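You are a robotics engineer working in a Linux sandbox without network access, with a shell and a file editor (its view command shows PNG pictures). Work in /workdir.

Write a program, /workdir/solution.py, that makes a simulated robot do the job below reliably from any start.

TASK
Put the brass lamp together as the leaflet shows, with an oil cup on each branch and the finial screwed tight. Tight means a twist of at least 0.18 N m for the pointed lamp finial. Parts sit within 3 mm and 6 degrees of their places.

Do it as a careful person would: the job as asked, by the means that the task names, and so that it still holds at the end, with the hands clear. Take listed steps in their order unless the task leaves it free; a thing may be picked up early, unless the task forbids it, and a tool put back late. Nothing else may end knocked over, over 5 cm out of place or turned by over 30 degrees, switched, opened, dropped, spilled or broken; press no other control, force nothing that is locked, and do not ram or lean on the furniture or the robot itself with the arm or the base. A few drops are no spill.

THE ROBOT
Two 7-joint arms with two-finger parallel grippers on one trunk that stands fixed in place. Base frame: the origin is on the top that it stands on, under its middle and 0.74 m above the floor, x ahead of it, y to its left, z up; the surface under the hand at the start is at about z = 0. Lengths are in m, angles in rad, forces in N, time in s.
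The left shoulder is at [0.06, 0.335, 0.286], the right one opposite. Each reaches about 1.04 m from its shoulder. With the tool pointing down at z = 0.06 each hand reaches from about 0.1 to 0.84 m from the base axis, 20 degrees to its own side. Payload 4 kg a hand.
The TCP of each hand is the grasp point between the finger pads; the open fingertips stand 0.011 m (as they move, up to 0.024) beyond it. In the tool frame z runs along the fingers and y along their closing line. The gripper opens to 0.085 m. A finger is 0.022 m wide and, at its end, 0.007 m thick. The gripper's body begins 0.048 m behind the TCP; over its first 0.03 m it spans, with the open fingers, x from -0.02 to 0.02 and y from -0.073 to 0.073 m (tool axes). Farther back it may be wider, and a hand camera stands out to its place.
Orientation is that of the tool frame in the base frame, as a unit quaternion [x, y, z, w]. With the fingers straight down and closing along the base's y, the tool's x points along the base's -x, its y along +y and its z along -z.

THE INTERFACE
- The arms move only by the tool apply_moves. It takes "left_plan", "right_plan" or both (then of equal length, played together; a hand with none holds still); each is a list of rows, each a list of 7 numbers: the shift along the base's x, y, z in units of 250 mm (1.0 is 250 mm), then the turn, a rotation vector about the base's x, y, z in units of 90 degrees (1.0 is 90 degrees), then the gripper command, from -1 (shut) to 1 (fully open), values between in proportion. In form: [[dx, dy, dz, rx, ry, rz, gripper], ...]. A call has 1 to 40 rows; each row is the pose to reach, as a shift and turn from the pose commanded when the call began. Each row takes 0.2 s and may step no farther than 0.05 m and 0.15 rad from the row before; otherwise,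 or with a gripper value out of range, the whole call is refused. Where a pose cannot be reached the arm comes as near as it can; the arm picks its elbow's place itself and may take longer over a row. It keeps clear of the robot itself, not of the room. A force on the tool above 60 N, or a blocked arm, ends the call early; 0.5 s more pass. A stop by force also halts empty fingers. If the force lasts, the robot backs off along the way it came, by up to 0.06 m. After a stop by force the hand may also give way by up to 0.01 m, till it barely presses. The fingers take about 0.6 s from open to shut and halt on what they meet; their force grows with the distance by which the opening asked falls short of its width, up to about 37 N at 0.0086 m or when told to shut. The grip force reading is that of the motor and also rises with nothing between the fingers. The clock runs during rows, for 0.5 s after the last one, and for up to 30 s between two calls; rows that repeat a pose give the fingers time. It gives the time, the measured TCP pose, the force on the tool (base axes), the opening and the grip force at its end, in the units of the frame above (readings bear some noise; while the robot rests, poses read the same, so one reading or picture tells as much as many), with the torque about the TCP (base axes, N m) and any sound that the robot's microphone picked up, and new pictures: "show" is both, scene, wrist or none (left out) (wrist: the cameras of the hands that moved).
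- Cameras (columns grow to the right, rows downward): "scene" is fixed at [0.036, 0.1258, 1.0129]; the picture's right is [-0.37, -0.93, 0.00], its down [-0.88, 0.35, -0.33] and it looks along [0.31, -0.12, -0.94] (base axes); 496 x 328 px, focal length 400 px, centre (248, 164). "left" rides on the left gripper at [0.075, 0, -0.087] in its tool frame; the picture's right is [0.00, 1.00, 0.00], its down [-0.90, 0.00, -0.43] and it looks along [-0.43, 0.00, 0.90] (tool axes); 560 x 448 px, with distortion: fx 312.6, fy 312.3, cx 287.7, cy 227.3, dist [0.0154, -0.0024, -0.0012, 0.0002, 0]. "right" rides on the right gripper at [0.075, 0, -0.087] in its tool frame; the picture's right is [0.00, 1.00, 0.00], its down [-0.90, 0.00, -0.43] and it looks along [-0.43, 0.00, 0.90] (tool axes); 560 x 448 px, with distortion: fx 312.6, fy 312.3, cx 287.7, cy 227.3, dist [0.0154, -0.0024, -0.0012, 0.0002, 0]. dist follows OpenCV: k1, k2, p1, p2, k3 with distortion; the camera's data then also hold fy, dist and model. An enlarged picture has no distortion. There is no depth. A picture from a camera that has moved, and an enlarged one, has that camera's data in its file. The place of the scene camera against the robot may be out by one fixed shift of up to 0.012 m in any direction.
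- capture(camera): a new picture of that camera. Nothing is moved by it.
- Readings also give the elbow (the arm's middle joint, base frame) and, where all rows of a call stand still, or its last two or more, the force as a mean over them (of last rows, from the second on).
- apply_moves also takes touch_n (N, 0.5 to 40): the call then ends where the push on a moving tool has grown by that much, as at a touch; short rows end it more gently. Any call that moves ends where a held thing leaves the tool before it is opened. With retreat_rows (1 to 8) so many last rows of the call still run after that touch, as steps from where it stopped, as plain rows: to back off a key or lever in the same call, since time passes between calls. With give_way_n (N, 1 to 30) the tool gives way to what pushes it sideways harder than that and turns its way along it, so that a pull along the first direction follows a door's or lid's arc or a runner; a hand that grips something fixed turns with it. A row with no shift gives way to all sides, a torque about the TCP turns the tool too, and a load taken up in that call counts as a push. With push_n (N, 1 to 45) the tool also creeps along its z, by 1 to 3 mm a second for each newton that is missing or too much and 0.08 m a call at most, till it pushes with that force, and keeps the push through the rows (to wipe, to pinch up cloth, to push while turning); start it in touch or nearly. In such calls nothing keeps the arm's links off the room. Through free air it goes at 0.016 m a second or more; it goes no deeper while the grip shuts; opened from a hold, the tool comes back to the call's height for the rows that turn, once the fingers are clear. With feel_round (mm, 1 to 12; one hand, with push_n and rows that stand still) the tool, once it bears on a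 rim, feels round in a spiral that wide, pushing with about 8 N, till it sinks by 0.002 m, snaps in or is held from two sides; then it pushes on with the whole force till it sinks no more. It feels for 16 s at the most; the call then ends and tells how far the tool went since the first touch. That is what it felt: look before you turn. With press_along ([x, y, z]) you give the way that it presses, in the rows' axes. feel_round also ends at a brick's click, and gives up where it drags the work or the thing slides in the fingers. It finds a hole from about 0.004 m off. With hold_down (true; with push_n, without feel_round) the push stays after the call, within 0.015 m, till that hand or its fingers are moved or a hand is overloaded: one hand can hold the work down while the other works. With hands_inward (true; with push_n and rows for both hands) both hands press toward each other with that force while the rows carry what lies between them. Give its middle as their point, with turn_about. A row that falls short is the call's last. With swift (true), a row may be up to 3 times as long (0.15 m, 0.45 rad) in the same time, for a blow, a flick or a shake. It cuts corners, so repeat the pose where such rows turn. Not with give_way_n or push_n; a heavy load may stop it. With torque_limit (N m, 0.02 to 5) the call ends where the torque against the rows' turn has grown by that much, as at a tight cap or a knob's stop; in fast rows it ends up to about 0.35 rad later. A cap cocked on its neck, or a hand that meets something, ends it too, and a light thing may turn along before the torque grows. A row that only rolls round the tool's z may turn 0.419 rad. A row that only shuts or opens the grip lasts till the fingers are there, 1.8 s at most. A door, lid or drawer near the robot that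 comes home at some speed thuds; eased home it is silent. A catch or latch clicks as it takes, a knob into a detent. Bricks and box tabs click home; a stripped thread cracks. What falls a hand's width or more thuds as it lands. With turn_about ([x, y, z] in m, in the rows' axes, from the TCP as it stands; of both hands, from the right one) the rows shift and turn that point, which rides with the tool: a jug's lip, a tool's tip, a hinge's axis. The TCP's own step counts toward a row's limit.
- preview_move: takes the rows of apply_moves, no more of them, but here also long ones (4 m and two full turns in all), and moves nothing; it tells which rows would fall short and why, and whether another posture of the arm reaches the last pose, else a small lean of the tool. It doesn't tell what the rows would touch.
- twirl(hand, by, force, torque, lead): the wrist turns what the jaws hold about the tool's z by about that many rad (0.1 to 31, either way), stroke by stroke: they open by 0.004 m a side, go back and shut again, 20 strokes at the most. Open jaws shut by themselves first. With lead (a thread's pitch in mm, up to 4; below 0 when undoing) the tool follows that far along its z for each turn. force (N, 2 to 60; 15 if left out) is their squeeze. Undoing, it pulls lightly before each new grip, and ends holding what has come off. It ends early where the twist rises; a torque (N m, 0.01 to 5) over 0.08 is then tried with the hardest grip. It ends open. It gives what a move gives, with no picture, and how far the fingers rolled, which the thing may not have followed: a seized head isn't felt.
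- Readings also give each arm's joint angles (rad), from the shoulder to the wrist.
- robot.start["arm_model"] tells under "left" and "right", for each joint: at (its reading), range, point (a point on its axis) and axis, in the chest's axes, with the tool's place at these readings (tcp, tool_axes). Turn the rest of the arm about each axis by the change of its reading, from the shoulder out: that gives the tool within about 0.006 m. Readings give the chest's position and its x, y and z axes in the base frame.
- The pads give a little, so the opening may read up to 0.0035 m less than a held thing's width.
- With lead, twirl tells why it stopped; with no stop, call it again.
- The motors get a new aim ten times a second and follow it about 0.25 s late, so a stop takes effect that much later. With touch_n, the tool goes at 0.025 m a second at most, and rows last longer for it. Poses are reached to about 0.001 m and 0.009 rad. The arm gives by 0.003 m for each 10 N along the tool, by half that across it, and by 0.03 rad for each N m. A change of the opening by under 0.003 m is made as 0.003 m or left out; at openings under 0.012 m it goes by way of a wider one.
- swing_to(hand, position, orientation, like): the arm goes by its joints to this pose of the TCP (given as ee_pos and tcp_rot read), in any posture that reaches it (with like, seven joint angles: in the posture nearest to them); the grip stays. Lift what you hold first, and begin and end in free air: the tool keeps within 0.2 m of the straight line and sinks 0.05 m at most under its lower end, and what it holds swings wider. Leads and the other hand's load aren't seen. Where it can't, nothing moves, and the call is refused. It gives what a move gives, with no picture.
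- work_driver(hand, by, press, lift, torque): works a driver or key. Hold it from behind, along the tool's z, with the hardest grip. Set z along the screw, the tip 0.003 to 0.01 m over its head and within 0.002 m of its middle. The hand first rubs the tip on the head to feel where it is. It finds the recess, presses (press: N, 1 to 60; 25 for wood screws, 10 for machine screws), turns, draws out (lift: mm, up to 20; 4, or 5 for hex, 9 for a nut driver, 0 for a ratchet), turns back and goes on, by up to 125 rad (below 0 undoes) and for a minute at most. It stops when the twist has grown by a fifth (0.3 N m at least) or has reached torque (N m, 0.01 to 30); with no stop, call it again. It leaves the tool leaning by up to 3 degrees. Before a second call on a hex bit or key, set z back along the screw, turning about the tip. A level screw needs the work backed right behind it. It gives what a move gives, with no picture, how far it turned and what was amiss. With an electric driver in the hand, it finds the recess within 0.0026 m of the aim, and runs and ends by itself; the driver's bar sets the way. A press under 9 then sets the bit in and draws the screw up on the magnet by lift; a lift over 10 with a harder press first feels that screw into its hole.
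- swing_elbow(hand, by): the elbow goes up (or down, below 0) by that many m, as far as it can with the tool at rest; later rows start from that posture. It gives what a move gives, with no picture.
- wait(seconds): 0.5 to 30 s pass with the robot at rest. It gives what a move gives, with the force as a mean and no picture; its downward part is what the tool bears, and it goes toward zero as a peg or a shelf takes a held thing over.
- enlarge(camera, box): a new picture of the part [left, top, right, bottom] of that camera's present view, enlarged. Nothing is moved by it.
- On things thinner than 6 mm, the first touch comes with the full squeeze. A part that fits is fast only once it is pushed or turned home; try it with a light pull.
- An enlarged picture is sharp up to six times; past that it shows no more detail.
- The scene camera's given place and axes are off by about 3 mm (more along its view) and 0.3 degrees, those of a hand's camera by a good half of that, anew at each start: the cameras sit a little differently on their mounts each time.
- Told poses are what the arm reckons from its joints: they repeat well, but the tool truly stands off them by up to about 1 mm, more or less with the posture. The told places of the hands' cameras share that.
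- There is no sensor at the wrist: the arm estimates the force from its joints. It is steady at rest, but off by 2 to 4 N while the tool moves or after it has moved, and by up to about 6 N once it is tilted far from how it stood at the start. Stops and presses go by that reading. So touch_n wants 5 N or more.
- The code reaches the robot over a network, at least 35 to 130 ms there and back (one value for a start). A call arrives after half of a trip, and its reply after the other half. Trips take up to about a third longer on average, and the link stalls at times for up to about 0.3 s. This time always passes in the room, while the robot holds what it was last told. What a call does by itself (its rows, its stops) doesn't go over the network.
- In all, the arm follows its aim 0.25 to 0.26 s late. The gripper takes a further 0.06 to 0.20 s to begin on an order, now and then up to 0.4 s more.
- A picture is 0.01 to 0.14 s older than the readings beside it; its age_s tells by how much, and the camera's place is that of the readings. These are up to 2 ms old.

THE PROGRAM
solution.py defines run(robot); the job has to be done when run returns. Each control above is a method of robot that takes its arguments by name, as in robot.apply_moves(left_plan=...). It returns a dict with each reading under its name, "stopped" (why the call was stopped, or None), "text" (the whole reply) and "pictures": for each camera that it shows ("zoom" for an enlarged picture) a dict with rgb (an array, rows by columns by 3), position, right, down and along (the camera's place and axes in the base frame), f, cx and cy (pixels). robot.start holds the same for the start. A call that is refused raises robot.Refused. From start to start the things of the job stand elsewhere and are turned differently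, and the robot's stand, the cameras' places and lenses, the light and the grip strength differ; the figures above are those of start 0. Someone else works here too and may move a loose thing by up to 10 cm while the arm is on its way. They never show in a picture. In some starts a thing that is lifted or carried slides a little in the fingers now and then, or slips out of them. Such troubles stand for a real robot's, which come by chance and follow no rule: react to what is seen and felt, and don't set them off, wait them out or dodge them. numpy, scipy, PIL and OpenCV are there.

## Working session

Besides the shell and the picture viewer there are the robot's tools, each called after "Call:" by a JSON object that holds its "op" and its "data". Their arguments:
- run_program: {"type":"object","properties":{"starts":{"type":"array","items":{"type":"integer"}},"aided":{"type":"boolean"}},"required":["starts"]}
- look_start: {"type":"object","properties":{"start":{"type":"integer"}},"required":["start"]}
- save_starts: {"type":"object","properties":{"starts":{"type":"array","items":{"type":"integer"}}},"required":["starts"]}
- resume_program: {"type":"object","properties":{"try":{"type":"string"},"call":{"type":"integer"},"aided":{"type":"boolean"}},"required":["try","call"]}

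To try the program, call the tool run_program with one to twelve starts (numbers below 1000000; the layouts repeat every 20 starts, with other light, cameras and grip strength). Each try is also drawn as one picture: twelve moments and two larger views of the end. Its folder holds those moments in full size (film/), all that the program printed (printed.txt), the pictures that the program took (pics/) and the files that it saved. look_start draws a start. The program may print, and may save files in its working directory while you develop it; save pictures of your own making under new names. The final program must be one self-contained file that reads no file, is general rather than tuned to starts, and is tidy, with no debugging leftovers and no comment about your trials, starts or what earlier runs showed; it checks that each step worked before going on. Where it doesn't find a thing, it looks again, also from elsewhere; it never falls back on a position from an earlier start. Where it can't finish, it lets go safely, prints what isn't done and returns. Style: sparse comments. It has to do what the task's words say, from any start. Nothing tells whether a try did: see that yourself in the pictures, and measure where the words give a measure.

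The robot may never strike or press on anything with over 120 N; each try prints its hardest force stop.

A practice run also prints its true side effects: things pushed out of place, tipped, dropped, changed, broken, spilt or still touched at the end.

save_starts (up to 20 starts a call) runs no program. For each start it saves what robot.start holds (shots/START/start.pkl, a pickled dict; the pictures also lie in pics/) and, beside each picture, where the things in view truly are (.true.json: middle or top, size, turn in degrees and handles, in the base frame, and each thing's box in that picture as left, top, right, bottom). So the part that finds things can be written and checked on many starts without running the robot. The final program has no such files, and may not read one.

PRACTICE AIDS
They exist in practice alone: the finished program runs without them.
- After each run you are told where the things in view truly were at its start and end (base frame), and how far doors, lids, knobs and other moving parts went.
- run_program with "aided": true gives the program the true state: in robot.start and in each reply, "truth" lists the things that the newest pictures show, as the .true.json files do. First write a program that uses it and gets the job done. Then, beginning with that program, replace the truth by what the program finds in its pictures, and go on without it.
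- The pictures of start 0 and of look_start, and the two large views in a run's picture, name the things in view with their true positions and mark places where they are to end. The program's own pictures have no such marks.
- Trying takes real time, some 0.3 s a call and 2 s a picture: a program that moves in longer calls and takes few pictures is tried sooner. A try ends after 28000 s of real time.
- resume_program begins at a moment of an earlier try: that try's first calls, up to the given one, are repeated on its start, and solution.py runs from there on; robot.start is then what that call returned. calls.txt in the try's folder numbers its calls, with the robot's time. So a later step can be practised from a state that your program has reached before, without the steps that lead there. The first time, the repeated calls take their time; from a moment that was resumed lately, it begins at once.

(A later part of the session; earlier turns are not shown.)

```bash
cd /workdir; cat src/a_geom.py src/b_parts.py
```

```text
"""Assembles the brass lamp: thick stem, hub, five branches, five cups, slim stem, bowl, finial."""
import collections
import contextlib
import functools
import itertools

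import cv2
import numpy as np
from scipy import ndimage
from scipy.spatial import cKDTree
from scipy.spatial.transform import Rotation

MM = 1e-3
DEG = np.pi / 180
HANDS = ("left", "right")
OTHER = {"left": "right", "right": "left"}
X, Y, Z = np.eye(3)
DICE = np.random.default_rng(0)


def log(*a): pass
def trace(*a): pass
def dump(*a): pass


class Setback(Exception):
    """A step did not work; the caller may try it again."""


# ---------------------------------------------------------------- poses (4 x 4, stackable)

def shift(x=0.0, y=0.0, z=0.0):
    T = np.eye(4)
    T[:3, 3] = x, y, z
    return T


def turn(vector):
    vector = np.asarray(vector, float)
    T = np.tile(np.eye(4), vector.shape[:-1] + (1, 1))
    T[..., :3, :3] = Rotation.from_rotvec(vector.reshape(-1, 3)).as_matrix().reshape(T.shape[:-2] + (3, 3))
    return T


def spin(axis, angle):
    return turn(np.multiply.outer(angle, axis))


def inverse(T):
    return np.linalg.inv(T)


def carry(T, points):
    return points @ np.swapaxes(T[..., :3, :3], -1, -2) + (T[:3, 3] if T.ndim == 2 else T[..., None, :3, 3])


def moved(T, offset):
    T = T.copy()
    T[..., :3, 3] += offset
    return T


def nudged(T, step):
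    """T shifted by step[:3] and turned about its origin by step[3:], both in its own axes."""
    return T @ shift(*step[:3]) @ turn(step[3:])


def difference(A, B):
    D = inverse(A) @ B
    return np.r_[D[:3, 3], Rotation.from_matrix(D[:3, :3]).as_rotvec()]


def apart(A, B):
    """Distance and angle between two poses."""
    return np.linalg.norm(difference(A, B).reshape(2, 3), axis=1)


def unit(v):
    return v / np.maximum(np.linalg.norm(v, axis=-1, keepdims=True), 1e-12)


def lean(T):
    return np.arccos(np.clip(T[..., 2, 2], -1, 1))


def heading(T):
    return np.arctan2(T[1, 0] - T[0, 1], T[0, 0] + T[1, 1])


def upright(T):
    return shift(*T[:3, 3]) @ spin(Z, heading(T))


def pointing(yaw, tilt):
    """Tool pointing down; its camera looks toward yaw, and the fingers lean that way by tilt."""
    return spin(Z, yaw) @ spin(Y, np.pi - np.asarray(tilt))


# ---------------------------------------------------------------- shapes (sizes in mm)

def loft(rings):
    """Closed mesh through rings of equally many points, which run anticlockwise."""
    rings = np.array(rings, float)
    count, n = rings.shape[:2]
    a = (np.arange(count - 1)[:, None] * n + np.arange(n)).ravel()
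    b = a // n * n + (a + 1) % n
    return rings.reshape(-1, 3), np.r_[np.c_[a, b, b + n], np.c_[a, b + n, a + n]]


def lathe(profile, n=36, at=(0, 0, 0), axis=Z):
    angle = np.arange(n) * 2 * np.pi / n
    points, faces = loft([np.c_[r * np.cos(angle), r * np.sin(angle), np.full(n, z)] for r, z in profile])
    return Rotation.align_vectors([axis], [Z])[0].apply(points) + at, faces


def prism(levels, at=(0, 0, 0), closed=True):
    """Rectangular levels (half x, half y, z), from below."""
    if closed:
        levels = [(0, 0, levels[0][2]), *levels, (0, 0, levels[-1][2])]
    points, faces = loft([[(x, y, z), (-x, y, z), (-x, -y, z), (x, -y, z)] for x, y, z in levels])
    return points + at, faces


def box(x0, x1, y0, y1, z0, z1):
    half = (x1 - x0) / 2, (y1 - y0) / 2
    return prism([(*half, z0), (*half, z1)], at=((x0 + x1) / 2, (y0 + y1) / 2, 0))


def rounded(half_a, half_b, radius):
    """Outline of a rectangle with round corners, anticlockwise."""
    angle = np.linspace(0, np.pi / 2, 5)
    line = np.c_[half_a - radius + radius * np.cos(angle), half_b - radius + radius * np.sin(angle)]
    line = np.r_[line, line[::-1] * [-1, 1]]
    return np.r_[line, -line]


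def tube(path, radius):
    pieces = []
    for (x0, z0), (x1, z1) in zip(path, path[1:]):
        along = np.array([x1 - x0, 0, z1 - z0])
        length = np.linalg.norm(along)
        arc = [(radius * np.cos(a), radius * np.sin(a)) for a in np.radians([0, 23, 46, 68, 90])]
        profile = [(r, -z) for r, z in arc[::-1]] + [(r, length + z) for r, z in arc]
        pieces.append(lathe(profile, 14, (x0, 0, z0), along / length))
    return pieces


class Shape:
    """A union of meshes, with the edges that can show in a picture and points on its surface."""

    def __init__(self, *pieces, spacing=2.5):
        points, faces, base = [], [], 0
        for p, f in pieces:
            p, index = np.unique(np.round(p, 4) + 0.0, axis=0, return_inverse=True)
            points.append(p)
            faces.append(index.ravel()[f] + base)
            base += len(p)
        self.points, faces = np.vstack(points) * MM, np.vstack(faces)
        a, b, c = self.points[faces.T]
        normals = np.cross(b - a, c - a)
        area = np.linalg.norm(normals, axis=1) / 2
        keep = area > 1e-12
        self.faces, self.normals, area = faces[keep], unit(normals[keep]), area[keep]
        pairs = np.sort(self.faces[:, [0, 1, 1, 2, 2, 0]].reshape(-1, 2), axis=1)
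        order = np.lexsort(pairs.T)
        twin = (pairs[order[1:]] == pairs[order[:-1]]).all(1)
        edges, sides = pairs[order[:-1][twin]], np.c_[order[:-1][twin], order[1:][twin]] // 3
        bend = (self.normals[sides[:, 0]] * self.normals[sides[:, 1]]).sum(1)
        real = bend < 0.99999
        self.edges, self.sides, self.sharp = edges[real], sides[real], bend[real] < np.cos(33 * DEG)
        rng = np.random.default_rng(0)
        count = int(8 * area.sum() / (spacing * MM) ** 2)
        corners = self.points[self.faces[rng.choice(len(area), count, p=area / area.sum())]]
        cloud = np.r_[self.points, np.einsum("nk,nkd->nd", rng.dirichlet([1, 1, 1], len(corners)), corners)]
        self.cloud = cloud[np.unique(np.round(cloud / (spacing * MM)), axis=0, return_index=True)[1]]
        self.middle = (self.points.min(0) + self.points.max(0)) / 2
        self.radius = np.linalg.norm(self.points - self.middle, axis=1).max()

    def facing(self, eye):
        return ((eye - self.points[self.faces[:, 0]]) * self.normals).sum(1) > 0

    def landmarks(self, count):
        chosen, far = [], np.linalg.norm(self.cloud - self.middle, axis=1)
        for _ in range(count):
            chosen.append(self.cloud[far.argmax()])
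            far = np.minimum(far, np.linalg.norm(self.cloud - chosen[-1], axis=1))
        return np.array(chosen)


class Thing:
    def __init__(self, name, pose):
        self.name, self.shape, self.pose = name, SHAPES[name], pose

    def __iter__(self):
        return iter((self.shape, self.pose))

    def cloud(self):
        return carry(self.pose, self.shape.cloud)

    def middle(self):
        return carry(self.pose, self.shape.middle)


def joined(things, frame):
    """One shape for all these things, in that frame."""
    return Shape(*((carry(inverse(frame) @ pose, shape.points) / MM, shape.faces) for shape, pose in things), spacing=20)




def mirrored(half, height):
    """Closed profile of a bored part whose upper half mirrors the lower."""
    return half + [(r, height - z) for r, z in half[::-1]] + half[:1]


def hub_pieces():
    pieces = [lathe(mirrored([(4.5, 1), (5.5, 0), (27.1, 0), (29, 3), (29, 6), (27.5, 8.5)], 20), 40)]
    for k in range(5):
        points, faces = prism([(5.3, 3.3, 14), (5.3, 3.3, 20.05), (5.35, 3.35, 20.05)], (SLOT / MM, 0, 0), False)
        pieces.append((carry(spin(Z, k * 72 * DEG), points), faces[:, ::-1]))
    return pieces


def tray(half_x, half_y):
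    ring = [(rounded(half_x - inset, half_y - inset, 17 - inset) * size, z) for inset, size, z in
            [(0, 0, 0), (0, 1, 0), (0, 1, 14), (4, 1, 14), (7, 1, 4), (0, 0, 4)]]
    return loft([np.c_[line, np.full(len(line), z)] for line, z in ring])


SLOT = 18.8 * MM                       # radius of the hub's slots
DISC = np.array([66, 0, 11.5]) * MM    # a branch's cup seat, from the top of its tab
SAG = shift(8 * MM) @ spin(Y, 1.5 * DEG) @ shift(-8 * MM)   # a branch droops in its slot
ROD_TOP = 194.5 * MM
TRAY_FLOOR = 4 * MM

SHAPES = {
    "foot": Shape(lathe([(0, 0), (64, 0), (64, 8), (58, 12), (42, 17), (30, 25), (15.6, 31), (18, 34), (18, 36),
                         (0, 36)], 48),
                  lathe([(0, 36), (4, 36), (4, 177.3), (3, 178.3), (3, 193), (2, 194.5), (0, 194.5)], 16), spacing=4),
    "thick stem": Shape(lathe(mirrored([(4.8, 0), (16.05, 0), (16.05, 4), (10, 9), (10, 13), (17, 19.2), (19.8, 26)], 56))),
    "hub": Shape(*hub_pieces()),
    "branch": Shape(prism([(3.8, 1.9, -19.6), (5, 3, -17.4), (5, 3, 0)]),
                    prism([(8.9, 4.1, 0), (9.5, 4.7, 0.6), (9.5, 4.7, 12.6), (8.9, 4.1, 13.2)], (4.8, 0, 0)),
                    *tube([(12.8, 7.8), (23.6, 15.5), (36.6, 11.8), (44.7, -4), (56.5, -9.2), (64.8, -3.9), (66, 3)],
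                          4.6),
                    lathe([(0, 8), (5, 8), (8, 14.5), (5, 21), (0, 21)], 20, (30, 0, 0)),
                    lathe([(0, 4.3), (5.6, 4.3), (12, 8.5), (12, 11.5), (3, 11.5), (3, 18.3), (1.6, 21), (0, 21)], 24,
                          (66, 0, 0)), spacing=2),
    "cup": Shape(lathe([(0, 10), (3.4, 10), (3.4, 1), (4.6, 0), (11.2, 0), (11.2, 2), (7.4, 5), (7.4, 9), (15, 13),
                        (19.5, 18.5), (20.58, 28), (18.93, 28), (17.5, 19), (11, 15), (0, 14)], 32)),
    "slim stem": Shape(lathe(mirrored([(4.8, 0), (12.07, 0), (12.07, 4), (9, 7), (9, 19), (12.2, 22.5), (12.4, 24.9)], 50))),
    "bowl": Shape(lathe([(4.5, 1), (5.5, 0), (14, 0), (22.5, 3.6), (28, 11), (29.6, 20), (27.9, 20), (26.5, 12),
                         (20.7, 6), (11, 4), (9, 8), (9, 20), (4.5, 20), (4.5, 1)], 40)),
    "finial": Shape(lathe([(0, 10), (3, 10), (3, 1), (4, 0), (10.4, 0), (10.4, 3), (7.7, 6), (8.6, 13.4),
                           (13.7, 18.6), (14.6, 25), (13.8, 30.5), (2.5, 47.7), (0.9, 54), (0, 54)], 24)),
    "parts tray": Shape(tray(130, 145), spacing=3),
    "branch tray": Shape(tray(105, 135), box(16, 46.5, -122, 122, 4, 34), spacing=3),
}
COUNT = {"thick stem": 1, "hub": 1, "branch": 5, "cup": 5, "slim stem": 1, "bowl": 1, "finial": 1}


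def turns(yaws, pitches, rolls):
    angles = np.array(list(itertools.product(yaws, pitches, rolls))) * DEG
    return spin(Z, angles[:, 0]) @ spin(Y, angles[:, 1]) @ spin(X, angles[:, 2])


BRANCH_TURNS = turns(range(0, 360, 12), range(-30, 31, 15), range(-180, 180, 20))
LYING_TURNS = turns(range(0, 360, 10), (82, 98), [0])
FALLEN_TURNS = turns(range(0, 360, 15), range(0, 181, 15), [0])
```

```bash
cd /workdir; cat src/c_vision.py src/d_arm.py
```

```text
# ---------------------------------------------------------------- pictures

LIMB = 0.05
BALL = 1.1 * LIMB * unit(np.random.default_rng(0).normal(size=(120, 3)))


class View:
    """An undistorted picture. `hiding` holds the grippers as (shape, pose), `balls` the rest of the robot."""

    def __init__(self, picture, camera, hiding=(), balls=()):
        self.camera, self.hiding, self.balls, self.rgb = camera, list(hiding), balls, picture["rgb"]
        self.f, self.centre = picture["f"], np.array([picture["cx"], picture["cy"]]) - 0.5
        self.size = np.array(self.rgb.shape[1::-1])
        self.cache = {}

    def project(self, points):
        p = carry(inverse(self.camera), points)
        return p[..., :2] / np.maximum(p[..., 2:], 0.005) * self.f + self.centre, p[..., 2]

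    def ray(self, pixel):
        return unit(self.camera[:3, :3] @ np.r_[(pixel - self.centre) / self.f, 1])

    def inside(self, pixels, border=0):
        return ((pixels >= border) & (pixels <= self.size - 1 - border)).all(-1)

    def brass(self):
        """0 to 1 for each pixel: yellow beyond the wood's brown, or a glint next to that."""
        if "brass" not in self.cache:
            rgb = cv2.GaussianBlur(self.rgb.astype(np.float32), (0, 0), 0.9)
            r, g, b = np.log(rgb + 8).transpose(2, 0, 1)
            value = np.clip((1.9 * g - 0.9 * r - b - 0.15) / 0.3, 0, 1)
            glint = (rgb[..., 0] > 235) & (rgb[..., 1] > 215)
            labels, count = ndimage.label(glint)
            touching = np.bincount(labels[ndimage.binary_dilation(value > 0.5, iterations=2)], minlength=count + 1)
            value[glint & (touching[labels] > 0)] = 1
            self.cache["brass"] = value
        return self.cache["brass"]

    def slopes(self, kind, blur):
        if (kind, blur) not in self.cache:
            image = self.brass()[..., None] if kind == "brass" else np.sqrt(self.rgb / np.float32(255))
            image = cv2.GaussianBlur(image, (0, 0), blur)
            self.cache[kind, blur] = [cv2.Sobel(image, -1, *d, ksize=3) * np.float32(blur / 3.2)
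                                      for d in ((1, 0), (0, 1))]
        return self.cache[kind, blur]

    def cover(self, things):
        mask = np.zeros(self.size[::-1], np.uint8)
        for shape, pose in things:
            for corners in (self.triangles(shape, pose)[0] * 16).astype(np.int32):
                cv2.fillConvexPoly(mask, corners, 1, shift=4)
        return mask > 0

    def range(self):
        """For each pixel, how far the view is free of the robot itself."""
        if "range" not in self.cache:
            free = np.full(self.size[::-1], 9, np.float32)
            for centre in sorted(self.balls, key=lambda c: -np.linalg.norm(c - self.camera[:3, 3])):
                pixels, depth = self.project(centre + BALL)
                if depth.min() > 0.01:
                    cv2.fillConvexPoly(free, cv2.convexHull(pixels.astype(np.int32)), float(depth.mean()))
            self.cache["range"] = free, np.where(ndimage.binary_dilation(self.cover(self.hiding), iterations=4), 0, free)
        return self.cache["range"]

    def values(self, image, points, grippers=True):
        """The image at these points of the room, and whether each is in sight."""
        pixels, depth = self.project(points)
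        column, row = np.clip(np.round(pixels), 0, self.size - 1).astype(int).T
        return image[row, column], self.inside(pixels, 3) & (depth < self.range()[grippers][row, column])

    def triangles(self, shape, pose):
        pixels, depth = self.project(carry(pose, shape.points))
        faces = shape.faces[shape.facing(carry(inverse(pose), self.camera[:3, 3]))]
        faces = faces[(depth[faces] > 0.01).all(1)]
        return pixels[faces], depth[faces]

    def hidden(self, points, things, slack=1.2 * MM):
        pixels, depth = self.project(points)
        hidden = np.zeros(len(points), bool)
        for shape, pose in things:
            corners, far = self.triangles(shape, pose)
            low, high = corners.min(1), corners.max(1)
            near = ((high > pixels.min(0)) & (low < pixels.max(0))).all(1)
            corners, far, low, high = corners[near], far[near], low[near], high[near]
            i, t = np.nonzero((pixels[:, :1] >= low[:, 0]) & (pixels[:, :1] <= high[:, 0])
                              & (pixels[:, 1:] >= low[:, 1]) & (pixels[:, 1:] <= high[:, 1]))
            d = corners[t] - pixels[i, None]
            e, g = np.roll(d, -1, 1), np.roll(d, -2, 1)
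            share = e[..., 0] * g[..., 1] - e[..., 1] * g[..., 0]
            share /= share.sum(1, keepdims=True) + 1e-12
            behind = (share / far[t]).sum(1) * (depth[i] - slack) > 1
            hidden[i[behind & (share > 1e-4).all(1)]] = True
        return hidden

    def outline(self, shape, pose, around, count=300):
        """Visible points on contours and creases, with the outward normal in the picture."""
        front = shape.facing(carry(inverse(pose), self.camera[:3, 3]))[shape.sides]
        contour = front[:, 0] != front[:, 1]
        chosen = contour | (shape.sharp & front.all(1))
        ends = shape.points[shape.edges[chosen]]
        pixels = self.project(carry(pose, ends))[0]
        length = np.linalg.norm(pixels[:, 1] - pixels[:, 0], axis=1) * self.inside(pixels, -self.size[0]).all(1)
        total = np.cumsum(length)
        marks = (np.arange(2 * count) + 0.5) * total[-1] / (2 * count)
        i = np.searchsorted(total, marks)
        part = ((total[i] - marks) / np.maximum(length[i], 1e-9))[:, None]
        local = ends[i, 0] * part + ends[i, 1] * (1 - part)
        points = carry(pose, local)
        at = self.project(points)[0]
        normal = unit(pixels[i, 1] - pixels[i, 0])[:, ::-1] * [1, -1]
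        out = self.project(carry(pose, local + shape.normals[shape.sides[chosen][i]].sum(1) * 1e-4))[0] - at
        normal *= np.where((out * normal).sum(1) < 0, -1, 1)[:, None]
        seen = self.values(self.rgb, points, False)[1] & ~self.hidden(points, [(shape, pose), *around, *self.hiding])
        return local[seen], normal[seen], contour[chosen][i][seen]

    def edges_near(self, at, normal, reach, kind):
        """The strongest edges along each normal: offsets in pixels and confidences."""
        step = max(reach / 12, 0.75)
        offsets = np.arange(-14, 15) * step
        grid = (at[:, None] + offsets[:, None] * normal[:, None]).astype(np.float32)
        gx, gy = (cv2.remap(g, grid, None, cv2.INTER_LINEAR, borderMode=cv2.BORDER_REPLICATE).reshape(*grid.shape[:2], -1)
                  for g in self.slopes(kind, 2 ** (round(2 * np.log2(max(step, 1))) / 2)))
        nx, ny = normal.T[:, :, None, None]
        across, along = gx * nx + gy * ny, np.linalg.norm(gy * nx - gx * ny, axis=2)
        power = -0.4 * across[..., 0] if kind == "brass" else np.linalg.norm(across, axis=2)
        a, b, c = power[:, :-2], power[:, 1:-1], power[:, 2:]
        sure = np.maximum(b - (0.4 if kind == "brass" else 1.5) * along[:, 1:-1] - 0.015, 0) * ((b > a) & (b >= c))
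        where = offsets[1:-1] + step * np.clip(0.5 * (a - c) / np.minimum(a - 2 * b + c, -1e-9), -0.5, 0.5)
        best = np.argsort(-sure, axis=1)[:, :4]
        sure = np.take_along_axis(sure, best, 1)
        return np.take_along_axis(where, best, 1), sure / (sure + 0.08)


WIDE = (("brass", 10), ("brass", 6), ("brass", 3), ("colour", 2.5), ("colour", 1.5), ("colour", 1))
NEAR = (("colour", 3), ("colour", 2), ("colour", 1.2), ("colour", 0.8))


def spread(xyz, tilt, yaw):
    """Standard deviations of a pose in its own axes, from mm and degrees."""
    return np.r_[np.broadcast_to(xyz, 3) * MM, np.broadcast_to(tilt, 2) * DEG, yaw * DEG]


def measure(view, shape, pose, kind, reach, around):
    """Edges near the model's outline, in m at the model, and how a change of pose moves that outline."""
    local, normal, contour = view.outline(shape, pose, around)
    if kind == "brass":
        local, normal = local[contour], normal[contour]
    if len(local) < 8:
        return None
    at, depth = view.project(carry(pose, local))
    scale = depth / view.f
    offsets, sure = view.edges_near(at, normal, reach / scale.mean(), kind)
    pull = np.c_[normal, -(normal * (at - view.centre)).sum(1) / view.f] @ view.camera[:3, :3].T
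    own = pull @ pose[:3, :3]
    return offsets * scale[:, None], sure, np.c_[own, np.cross(local, own)], pull


def settle(offsets, sure, slope, start, sigma, reach):
    """Robust Gauss-Newton step; `start` is the present departure from the prior with spread sigma."""
    step = np.zeros(len(sigma))
    for width in reach * np.array([0.6, 0.5, 0.4, 0.3, 0.25, 0.2, 0.2]):
        like = sure * np.exp(-0.5 * ((offsets - (slope @ step)[:, None]) / width) ** 2)
        like /= like.sum(1, keepdims=True) + 0.15
        weight = 0.1 / width ** 2
        normal = weight * slope.T @ (slope * like.sum(1)[:, None]) + np.diag(sigma ** -2.0)
        step = np.linalg.solve(normal, weight * slope.T @ (like * offsets).sum(1) - start / sigma ** 2)
    return step


def fit(views, shape, guess, sigma, stages=WIDE, around=(), start=None, drift=0.003):
    """Fits the shape's edges to the views, each of which may be off by `drift` times its distance.

    Returns the pose and the share of its outline that is borne out.
    """
    pose, score = guess if start is None else start, 0.0
    slack = drift * np.array([np.linalg.norm(view.camera[:3, 3] - carry(pose, shape.middle)) for view in views]) + 1e-6
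    sigma, shifts = np.r_[sigma, np.repeat(slack, 3)], np.zeros((len(views), 3))
    for kind, reach in stages:
        found = [(measure(view, shape, moved(pose, shifts[k]), kind, reach * MM, around), k) for k, view in enumerate(views)]
        found = [(*m[:2], np.c_[m[2], np.kron(np.eye(len(views))[k], m[3])]) for m, k in found if m]
        if not found:
            return pose, 0.0
        offsets, sure, slope = map(np.vstack, zip(*found))
        step = settle(offsets, sure, slope, np.r_[difference(guess, pose), shifts.ravel()], sigma, reach * MM)
        pose, shifts = nudged(pose, step[:6]), shifts + step[6:].reshape(-1, 3)
        miss = (offsets - (slope @ step)[:, None]) / max(0.35 * reach * MM, 0.4 * MM)
        score = (np.minimum(2 * sure, 1) * np.exp(-0.5 * miss ** 2)).max(1).mean()
    return pose, score


def sample(image, pixels):
    grid = pixels.reshape(-1, pixels.shape[-2], 2).astype(np.float32)
    values = cv2.remap(image, grid, None, cv2.INTER_LINEAR, borderMode=cv2.BORDER_REPLICATE)
    return values.reshape(pixels.shape[:-1] + image.shape[2:])


def search(views, shape, turns, centre, count):
    """The poses, of those turns, that bring the shape best inside the brass near centre."""
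    marks = shape.landmarks(50)
    arms = carry(turns, marks - marks.mean(0))
    centres, fields = np.tile(centre, (len(turns), 1)), []
    for view in views:
        far = ndimage.distance_transform_edt(view.brass() < 0.5).astype(np.float32)
        far = cv2.GaussianBlur(far, (0, 0), 2)
        fields.append(np.dstack([far, *np.gradient(far)[::-1]]))
    for damping in (12, 6, 3, 2, 2, 2):
        normal, push, cost = damping * np.eye(3), 0, 0
        for view, field in zip(views, fields):
            pixels, depth = view.project(arms + centres[:, None])
            values = sample(field, pixels) * view.inside(pixels)[..., None]
            far = values[..., 0] * depth / view.f
            slope = values[..., 1:] @ view.camera[:3, :2].T
            normal = normal + np.swapaxes(slope, 1, 2) @ slope
            push = push + (slope * far[..., None]).sum(1)
            cost = cost + np.minimum(far, 0.006).mean(1)
        centres = centres - np.linalg.solve(normal, push[..., None])[..., 0]
    poses = moved(turns @ shift(*-marks.mean(0)), centres)
    chosen = []
    for i in np.argsort(cost)[:200]:
        if len(chosen) < count and all(np.linalg.norm(difference(p, poses[i])[3:]) > 0.45 for p in chosen):
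            chosen.append(poses[i])
    return chosen


def likeness(views, shape, pose, around=()):
    """How well the shape's silhouette matches the brass: 1 when it is full of it and none lies around."""
    total = []
    for view in views:
        depth = view.project(pose[None, :3, 3])[1][0]
        cover, free = view.cover([(shape, pose)]), view.range()[1] > depth
        ring = ~cover & (cv2.distanceTransform((~cover).astype(np.uint8), cv2.DIST_L2, 3) < 0.004 * view.f / depth)
        ring &= free & ~view.cover([thing for thing in around if "tray" not in thing.name])
        if (cover & free).sum() > 50 and ring.any():
            total.append(view.brass()[cover & free].mean() - view.brass()[ring].mean())
    return np.mean(total) if total else 0.0
# ---------------------------------------------------------------- the arms

SHOULDER = {"left": np.array([0.06, 0.335, 0.286]), "right": np.array([0.06, -0.335, 0.286])}
SENSE = {"left": np.array([-1, 1, 1, 1, 1, 1, 1]), "right": np.array([1, 1, -1, 1, -1, 1, -1])}
UPPER, FORE, WRIST = 0.4208, 0.3143, 0.3095
LIMIT = np.array([3.054, 2.199, 3.054, 2.531, 3.054, 2.042, 3.054])
SWIVELS = np.linspace(-1.0, 1.0, 11)
LENS = shift(0.075, 0, -0.0875) @ spin(Y, -25.5 * DEG) @ spin(Z, np.pi / 2)
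WIDEST = 0.085
POSTS = np.array([[x, y, z] for x, y, top in [(0, 0, 1), *SHOULDER.values()] for z in np.arange(0.02, top + 0.03, 0.03)])


def zyz(M):
    return np.stack([np.arctan2(M[..., 1, 2], M[..., 0, 2]), np.arccos(np.clip(M[..., 2, 2], -1, 1)),
                     np.arctan2(M[..., 2, 1], -M[..., 2, 0])], -1)


def flipped(angles):
    """The other three angles that give the same turn."""
    return (angles * [1, -1, 1] + [0, np.pi, 0]) % (2 * np.pi) - np.pi


def postures(hand, tools):
    """Joint angles [..., posture, joint] for each swivel of the elbow and both bends of the wrist."""
    axes = tools[..., None, :3, :3]
    reach = tools[..., None, :3, 3] - WRIST * axes[..., 2] - SHOULDER[hand]
    far = np.linalg.norm(reach, axis=-1, keepdims=True)
    u = reach / far
    up = unit(Z - u * u[..., 2:])
    out = up * np.cos(SWIVELS)[:, None] + np.cross(u, up) * np.sin(SWIVELS)[:, None]
    rise = np.arccos(np.clip((far ** 2 + UPPER ** 2 - FORE ** 2) / (2 * far * UPPER), -1, 1))
    bend = np.arccos(np.clip((far ** 2 - UPPER ** 2 - FORE ** 2) / (2 * UPPER * FORE), -1, 1))
    z, y = u * np.cos(rise) + out * np.sin(rise), np.cross(out, u)
    upper = np.stack([np.cross(y, z), y, z], -1)
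    wrist = zyz(np.swapaxes(upper @ spin(Y, bend[..., 0])[..., :3, :3], -1, -2) @ (axes * [-1, -1, 1]))
    shoulder = zyz(upper)
    twisted = np.abs(shoulder[..., ::2]).sum(-1, keepdims=True) > np.pi
    q = np.concatenate([np.where(twisted, flipped(shoulder), shoulder), np.broadcast_to(bend, twisted.shape)], -1)
    return np.concatenate([np.concatenate([q, w], -1) for w in (wrist, flipped(wrist))], -2) * SENSE[hand]


def skeleton(hand, q):
    """Elbow, wrist and tool pose at these joint angles."""
    t = q * SENSE[hand]
    elbow = shift(*SHOULDER[hand]) @ spin(Z, t[..., 0]) @ spin(Y, t[..., 1]) @ spin(Z, t[..., 2]) @ shift(z=UPPER)
    wrist = elbow @ spin(Y, t[..., 3]) @ shift(z=FORE)
    tool = wrist @ spin(Z, t[..., 4]) @ spin(Y, t[..., 5]) @ spin(Z, t[..., 6] + np.pi) @ shift(z=WRIST)
    return elbow[..., :3, 3], wrist[..., :3, 3], tool


def strain(q):
    """Cost of a posture: it grows near joint limits and singular bends, and is infinite beyond."""
    room = np.concatenate([LIMIT - np.abs(q), q[..., 3:4] - 0.35, np.abs(q[..., 5:6]) - 0.12], -1)
    cost = (np.maximum(1 - room / 0.4, 0) ** 2).sum(-1) + 0.3 * np.maximum(q[..., 1] - 1.2, 0)
    cost += 0.08 * (q[..., 0] ** 2 + q[..., 2] ** 2) + 0.02 * q[..., 4] ** 2
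    return np.where(room.min(-1) > 0.06, cost, np.inf)


def path_postures(hand, paths):
    """For tool paths [..., step, 4, 4]: joint angles [..., step, posture, joint] and cost [..., posture]."""
    q = postures(hand, paths)
    cost = strain(q).max(-2) + 0.25 * np.tile(np.abs(SWIVELS), 2)
    jump = np.abs(np.diff(q, axis=-3)).max(-3, initial=0)
    return q, np.where(jump[..., 3:].max(-1) < 1.2, cost + 0.3 * jump[..., :3].max(-1), np.inf)


def arm_balls(hand, q):
    """Centres of balls of about 5 cm radius that fill the arm, from the shoulder to the gripper."""
    elbow, wrist, tool = skeleton(hand, q)
    joints = [np.broadcast_to(SHOULDER[hand], elbow.shape), elbow, wrist, carry(tool, -0.17 * Z[None])[..., 0, :]]
    return np.stack([a + (b - a) * s for a, b, n in zip(joints, joints[1:], (9, 7, 4))
                     for s in np.arange(1, n + 1) / n], -2)


def fingertip(gap):
    """How far the fingertips stand beyond the TCP."""
    return np.sqrt(0.05715 ** 2 - (gap / 2 - 0.0053) ** 2) - 0.0327


def gripper_boxes(gap):
    """Boxes (x0, x1, y0, y1, z0, z1) in the tool frame; the first four are the fingers."""
    g, tip = gap / 2 / MM, fingertip(gap) / MM
    sided = [(11, g, g + 6.5, tip - 38, tip), (8.5, g + 6, g + 12.5, tip - 45, tip - 6.5),
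             (15, g, g + 32, tip - 56, tip - 39), (20, 0.4 * g, 50 + 0.6 * g, -50, tip - 56)]
    boxes = [(-x, x, *sorted((s * y0, s * y1)), z0, z1) for x, y0, y1, z0, z1 in sided for s in (1, -1)]
    return MM * np.array(boxes + [(-20, 20, -63 - g / 4, 63 + g / 4, -97, -48), (-38, 38, -38, 38, -150, -96),
                                  (-56, -30, -17, 17, -120, -80), (36, 101, -17, 17, -126, -82),
                                  (-45, 82, -50, 50, -180, -142)])


@functools.lru_cache(maxsize=200)
def gripper_shape(gap):
    return Shape(*(box(*b) for b in gripper_boxes(gap)[:9] / MM), spacing=50)


def pad_shape(gap):
    """The finger pads of the open gripper, in the axes of its camera."""
    line = np.array([(x, z if z > 0 else -26.6) for x, z in rounded(11, 10.85, 4.8)[[*range(10), 10, 19]]])
    pieces = []
    for side, layer in itertools.product((1, -1), ((0, 1.55), (1.55, 6.58))):
        near, far = sorted(side * (gap / 2 / MM + y) for y in layer)
        points, faces = loft([np.c_[line[:, 0] * size, np.full(len(line), y), line[:, 1] * size]
                              for size, y in ((0, far), (1, far), (1, near), (0, near))])
        pieces.append((carry(inverse(LENS), points * MM) / MM, faces))
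    return Shape(*pieces)


@functools.lru_cache(maxsize=200)
def gripper_cloud(gap, spacing):
    clouds = []
    for b in gripper_boxes(gap):
        ticks = [np.linspace(a, c, int((c - a) / spacing) + 2) for a, c in b.reshape(3, 2)]
        grid = np.stack(np.meshgrid(*ticks), -1).reshape(-1, 3)
        clouds.append(grid[((grid == b[::2]) | (grid == b[1::2])).any(1)])
    return np.vstack(clouds)


def gripper_room(tools, gap, cloud):
    """The gripper's least distance from the cloud over these tool poses, up to 15 mm."""
    solid = gripper_boxes(gap)
    solid = np.r_[solid[:2] + np.array([0, 0, 0, 0, 0, -2.5]) * MM, solid[:2] + np.array([2.5, -2.5, 0, 0, 0, 0]) * MM, solid[2:]]
    low, high, room = solid[:, ::2], solid[:, 1::2], 0.015
    for back in inverse(np.reshape(tools, (-1, 4, 4))):
        local = carry(back, cloud)
        local = local[((local > low.min(0) - room) & (local < high.max(0) + room)).all(1)]
        for a, b in zip(low, high):
            out = np.maximum(a - local, local - b)
            out = out[out.max(1, initial=-1) < room]
            room = (np.linalg.norm(np.maximum(out, 0), axis=1) + np.minimum(out.max(1), 0)).min(initial=room)
        if room < 0:
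            break
    return room


def gripper_height(tools, gap):
    """Height of the gripper's lowest point, with the fingertips' round corners."""
    solid = gripper_boxes(gap)
    solid[:2] += np.array([1, -1, 0, 0, 0, -1]) * 0.004
    low = carry(tools, (solid[:, ::2] + solid[:, 1::2]) / 2)[..., 2]
    low -= np.abs(tools[..., 2, :3]) @ (solid[:, 1::2] - solid[:, ::2]).T / 2
    low[..., :2] -= 0.004 * np.hypot(tools[..., 2, 0], tools[..., 2, 2])[..., None]
    return low.min(-1)


def between(A, B, share):
    """Poses on the straight way from A to B."""
    step = np.multiply.outer(share, difference(A, B))
    T = A @ turn(step[..., 3:])
    return moved(T, step[..., :3] @ A[:3, :3].T)


class Robot:
    """The robot's controls in terms of tool poses."""

    def __init__(self, link):
        self.link, self.reading = link, link.start
        self.opening = {h: min(self.gap(h), WIDEST) for h in HANDS}
        self.mount = {h: LENS for h in HANDS}
        self.lens = link.start["pictures"]
        self.aim = {h: self.tool(h) for h in HANDS}   # best guess of the pose last commanded

    def tool(self, hand):
        T = shift(*self.reading[hand + "_ee_pos"])
        T[:3, :3] = Rotation.from_quat(self.reading[hand + "_tcp_rot"]).as_matrix()
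        return T

    def joints(self, hand):
        return np.array(self.reading[hand + "_joint angles"])

    def gap(self, hand):
        return self.reading[hand + "_finger_gap"]

    def force(self, hand):
        return np.array(self.reading[hand + "_ft_force"])

    def call(self, control, **arguments):
        try:
            self.reading = getattr(self.link, control)(**arguments)
        except self.link.Refused as refusal:
            raise Setback(f"{control} was refused: {refusal}") from None
        if "hand" in arguments:
            self.aim[arguments["hand"]] = self.tool(arguments["hand"])
        return self.reading["stopped"]

    def move(self, hand, *goals, opening=None, stride=0.04, rest=0, **options):
        """Goes straight through the goals. Returns why the call was stopped, or None."""
        if opening is not None:
            self.opening[hand] = min(opening, WIDEST)
        last, poses = self.aim[hand], []
        for goal in goals or [last]:
            step = difference(last, goal)
            count = int(max(np.linalg.norm(step[:3]) / stride, np.linalg.norm(step[3:]) / 0.13)) + 1
            poses += list(between(last, goal, np.arange(1, count + 1) / count))
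            last = goal
        poses += [last] * rest
        while poses:
            start, batch, poses = self.aim[hand], poses[:20], poses[20:]
            rows = [[*((T[:3, 3] - start[:3, 3]) / 0.25),
                     *(Rotation.from_matrix(T[:3, :3] @ start[:3, :3].T).as_rotvec() / (np.pi / 2)),
                     2 * self.opening[hand] / WIDEST - 1] for T in batch]
            stopped = self.call("apply_moves", **{hand + "_plan": np.array(rows).tolist()}, **options)
            astray = stopped or apart(batch[-1], self.tool(hand))[0] > 0.004
            self.aim[hand] = between(batch[-1], self.tool(hand), 1.0 if astray else 0.5 * bool(goals))
            if stopped:
                return stopped
        return None

    def go(self, hand, *goals, **options):
        stopped = self.move(hand, *goals, **options)
        trace("miss", difference(goals[-1], self.tool(hand)) * [1e3, 1e3, 1e3, 57, 57, 57])
        if stopped or (apart(self.tool(hand), goals[-1]) > (0.004, 0.04)).any():
            raise Setback(f"the {hand} hand fell short of its goal ({stopped})")

    def hit(self, hand, goal):
        """Goes to the goal as exactly as the arm can."""
        for _ in range(4):
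            self.go(hand, goal, rest=1)
            if apart(self.tool(hand), goal)[0] < 0.4 * MM:
                break

    def grip(self, hand, opening):
        self.move(hand, opening=opening, rest=2)
        return self.gap(hand)

    def swing(self, hand, q):
        """Goes to these joint angles in pieces short enough to stay on the straight way there."""
        start = self.joints(hand)
        count = int(np.abs(q - start).max() / 0.8) + 1
        for piece in np.linspace(start, q, count + 1)[1:]:
            goal = skeleton(hand, piece)[2]
            stopped = self.call("swing_to", hand=hand, position=goal[:3, 3].tolist(), like=piece.tolist(),
                                orientation=Rotation.from_matrix(goal[:3, :3]).as_quat().tolist())
            if stopped:
                raise Setback(f"the {hand} arm was stopped on its way ({stopped})")

    def enlarge(self, hand, frame=None):
        frame = (0, 0, *self.lens[hand]["rgb"].shape[1::-1]) if frame is None else frame
        picture = self.link.enlarge(camera=hand, box=[int(v) for v in frame])["pictures"]["zoom"]
        near = [h for h in HANDS if np.linalg.norm(self.tool(h)[:3, 3] - self.tool(hand)[:3, 3]) < 0.45]
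        balls = np.vstack([POSTS, arm_balls(hand, self.joints(hand))[:-4], arm_balls(OTHER[hand], self.joints(OTHER[hand]))])
        return View(picture, self.tool(hand) @ self.mount[hand],
                    [(gripper_shape(round(self.gap(h), 4)), self.tool(h)) for h in near], balls)

    def look(self, hand, points, margin=0.008):
        """An enlarged picture of the points."""
        p, lens = carry(inverse(self.tool(hand) @ self.mount[hand]), points), self.lens[hand]
        size = np.array(lens["rgb"].shape[1::-1])
        pixels = p[:, :2] / np.maximum(p[:, 2:], 0.01) * lens["f"] + [lens["cx"], lens["cy"]]
        pad = margin * lens["f"] / max(p[:, 2].mean(), 0.05)
        low, high = np.clip([pixels.min(0) - pad, pixels.max(0) + pad], 0, size)
        half = size / 2 * np.clip(((high - low) / size).max(), 1 / 6, 1)
        centre = np.clip((low + high) / 2, half, size - half)
        return self.enlarge(hand, [*(centre - half), *(centre + half)])

    def calibrate(self, hand):
        """Finds how the camera sits on its mount from the edges of its own open finger pads."""
        corners = np.array([[11, 42, 11], [-11, 42, 11], [11, 49, -27], [-11, 42, -15]]) * MM
        views = [self.look(hand, carry(self.tool(hand), corners * [1, side, 1]), 0.004) for side in (1, -1)]
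        for view in views:
            view.camera, view.hiding, view.balls = np.eye(4), [], []
        pads, stages = pad_shape(self.gap(hand)), [("colour", reach) for reach in (3, 2, 1.2, 0.8, 0.5, 0.3)]
        pose, score = max((fit(views, pads, np.eye(4), spread([1.5, 1.5, 3], 0.2, 0.2), stages, start=shift(x, y, z), drift=0)
                           for x, y, z in MM * np.array(list(itertools.product([-1.5, 1.5], [-1.5, 1.5], [-3, 0, 3])))),
                          key=lambda result: result[1])
        log("calibrate", hand, score, difference(np.eye(4), inverse(pose)) * 1000)
        if score < 0.45:
            raise Setback(f"the {hand} camera does not see its fingers")
        self.mount[hand] = LENS @ inverse(pose)
```

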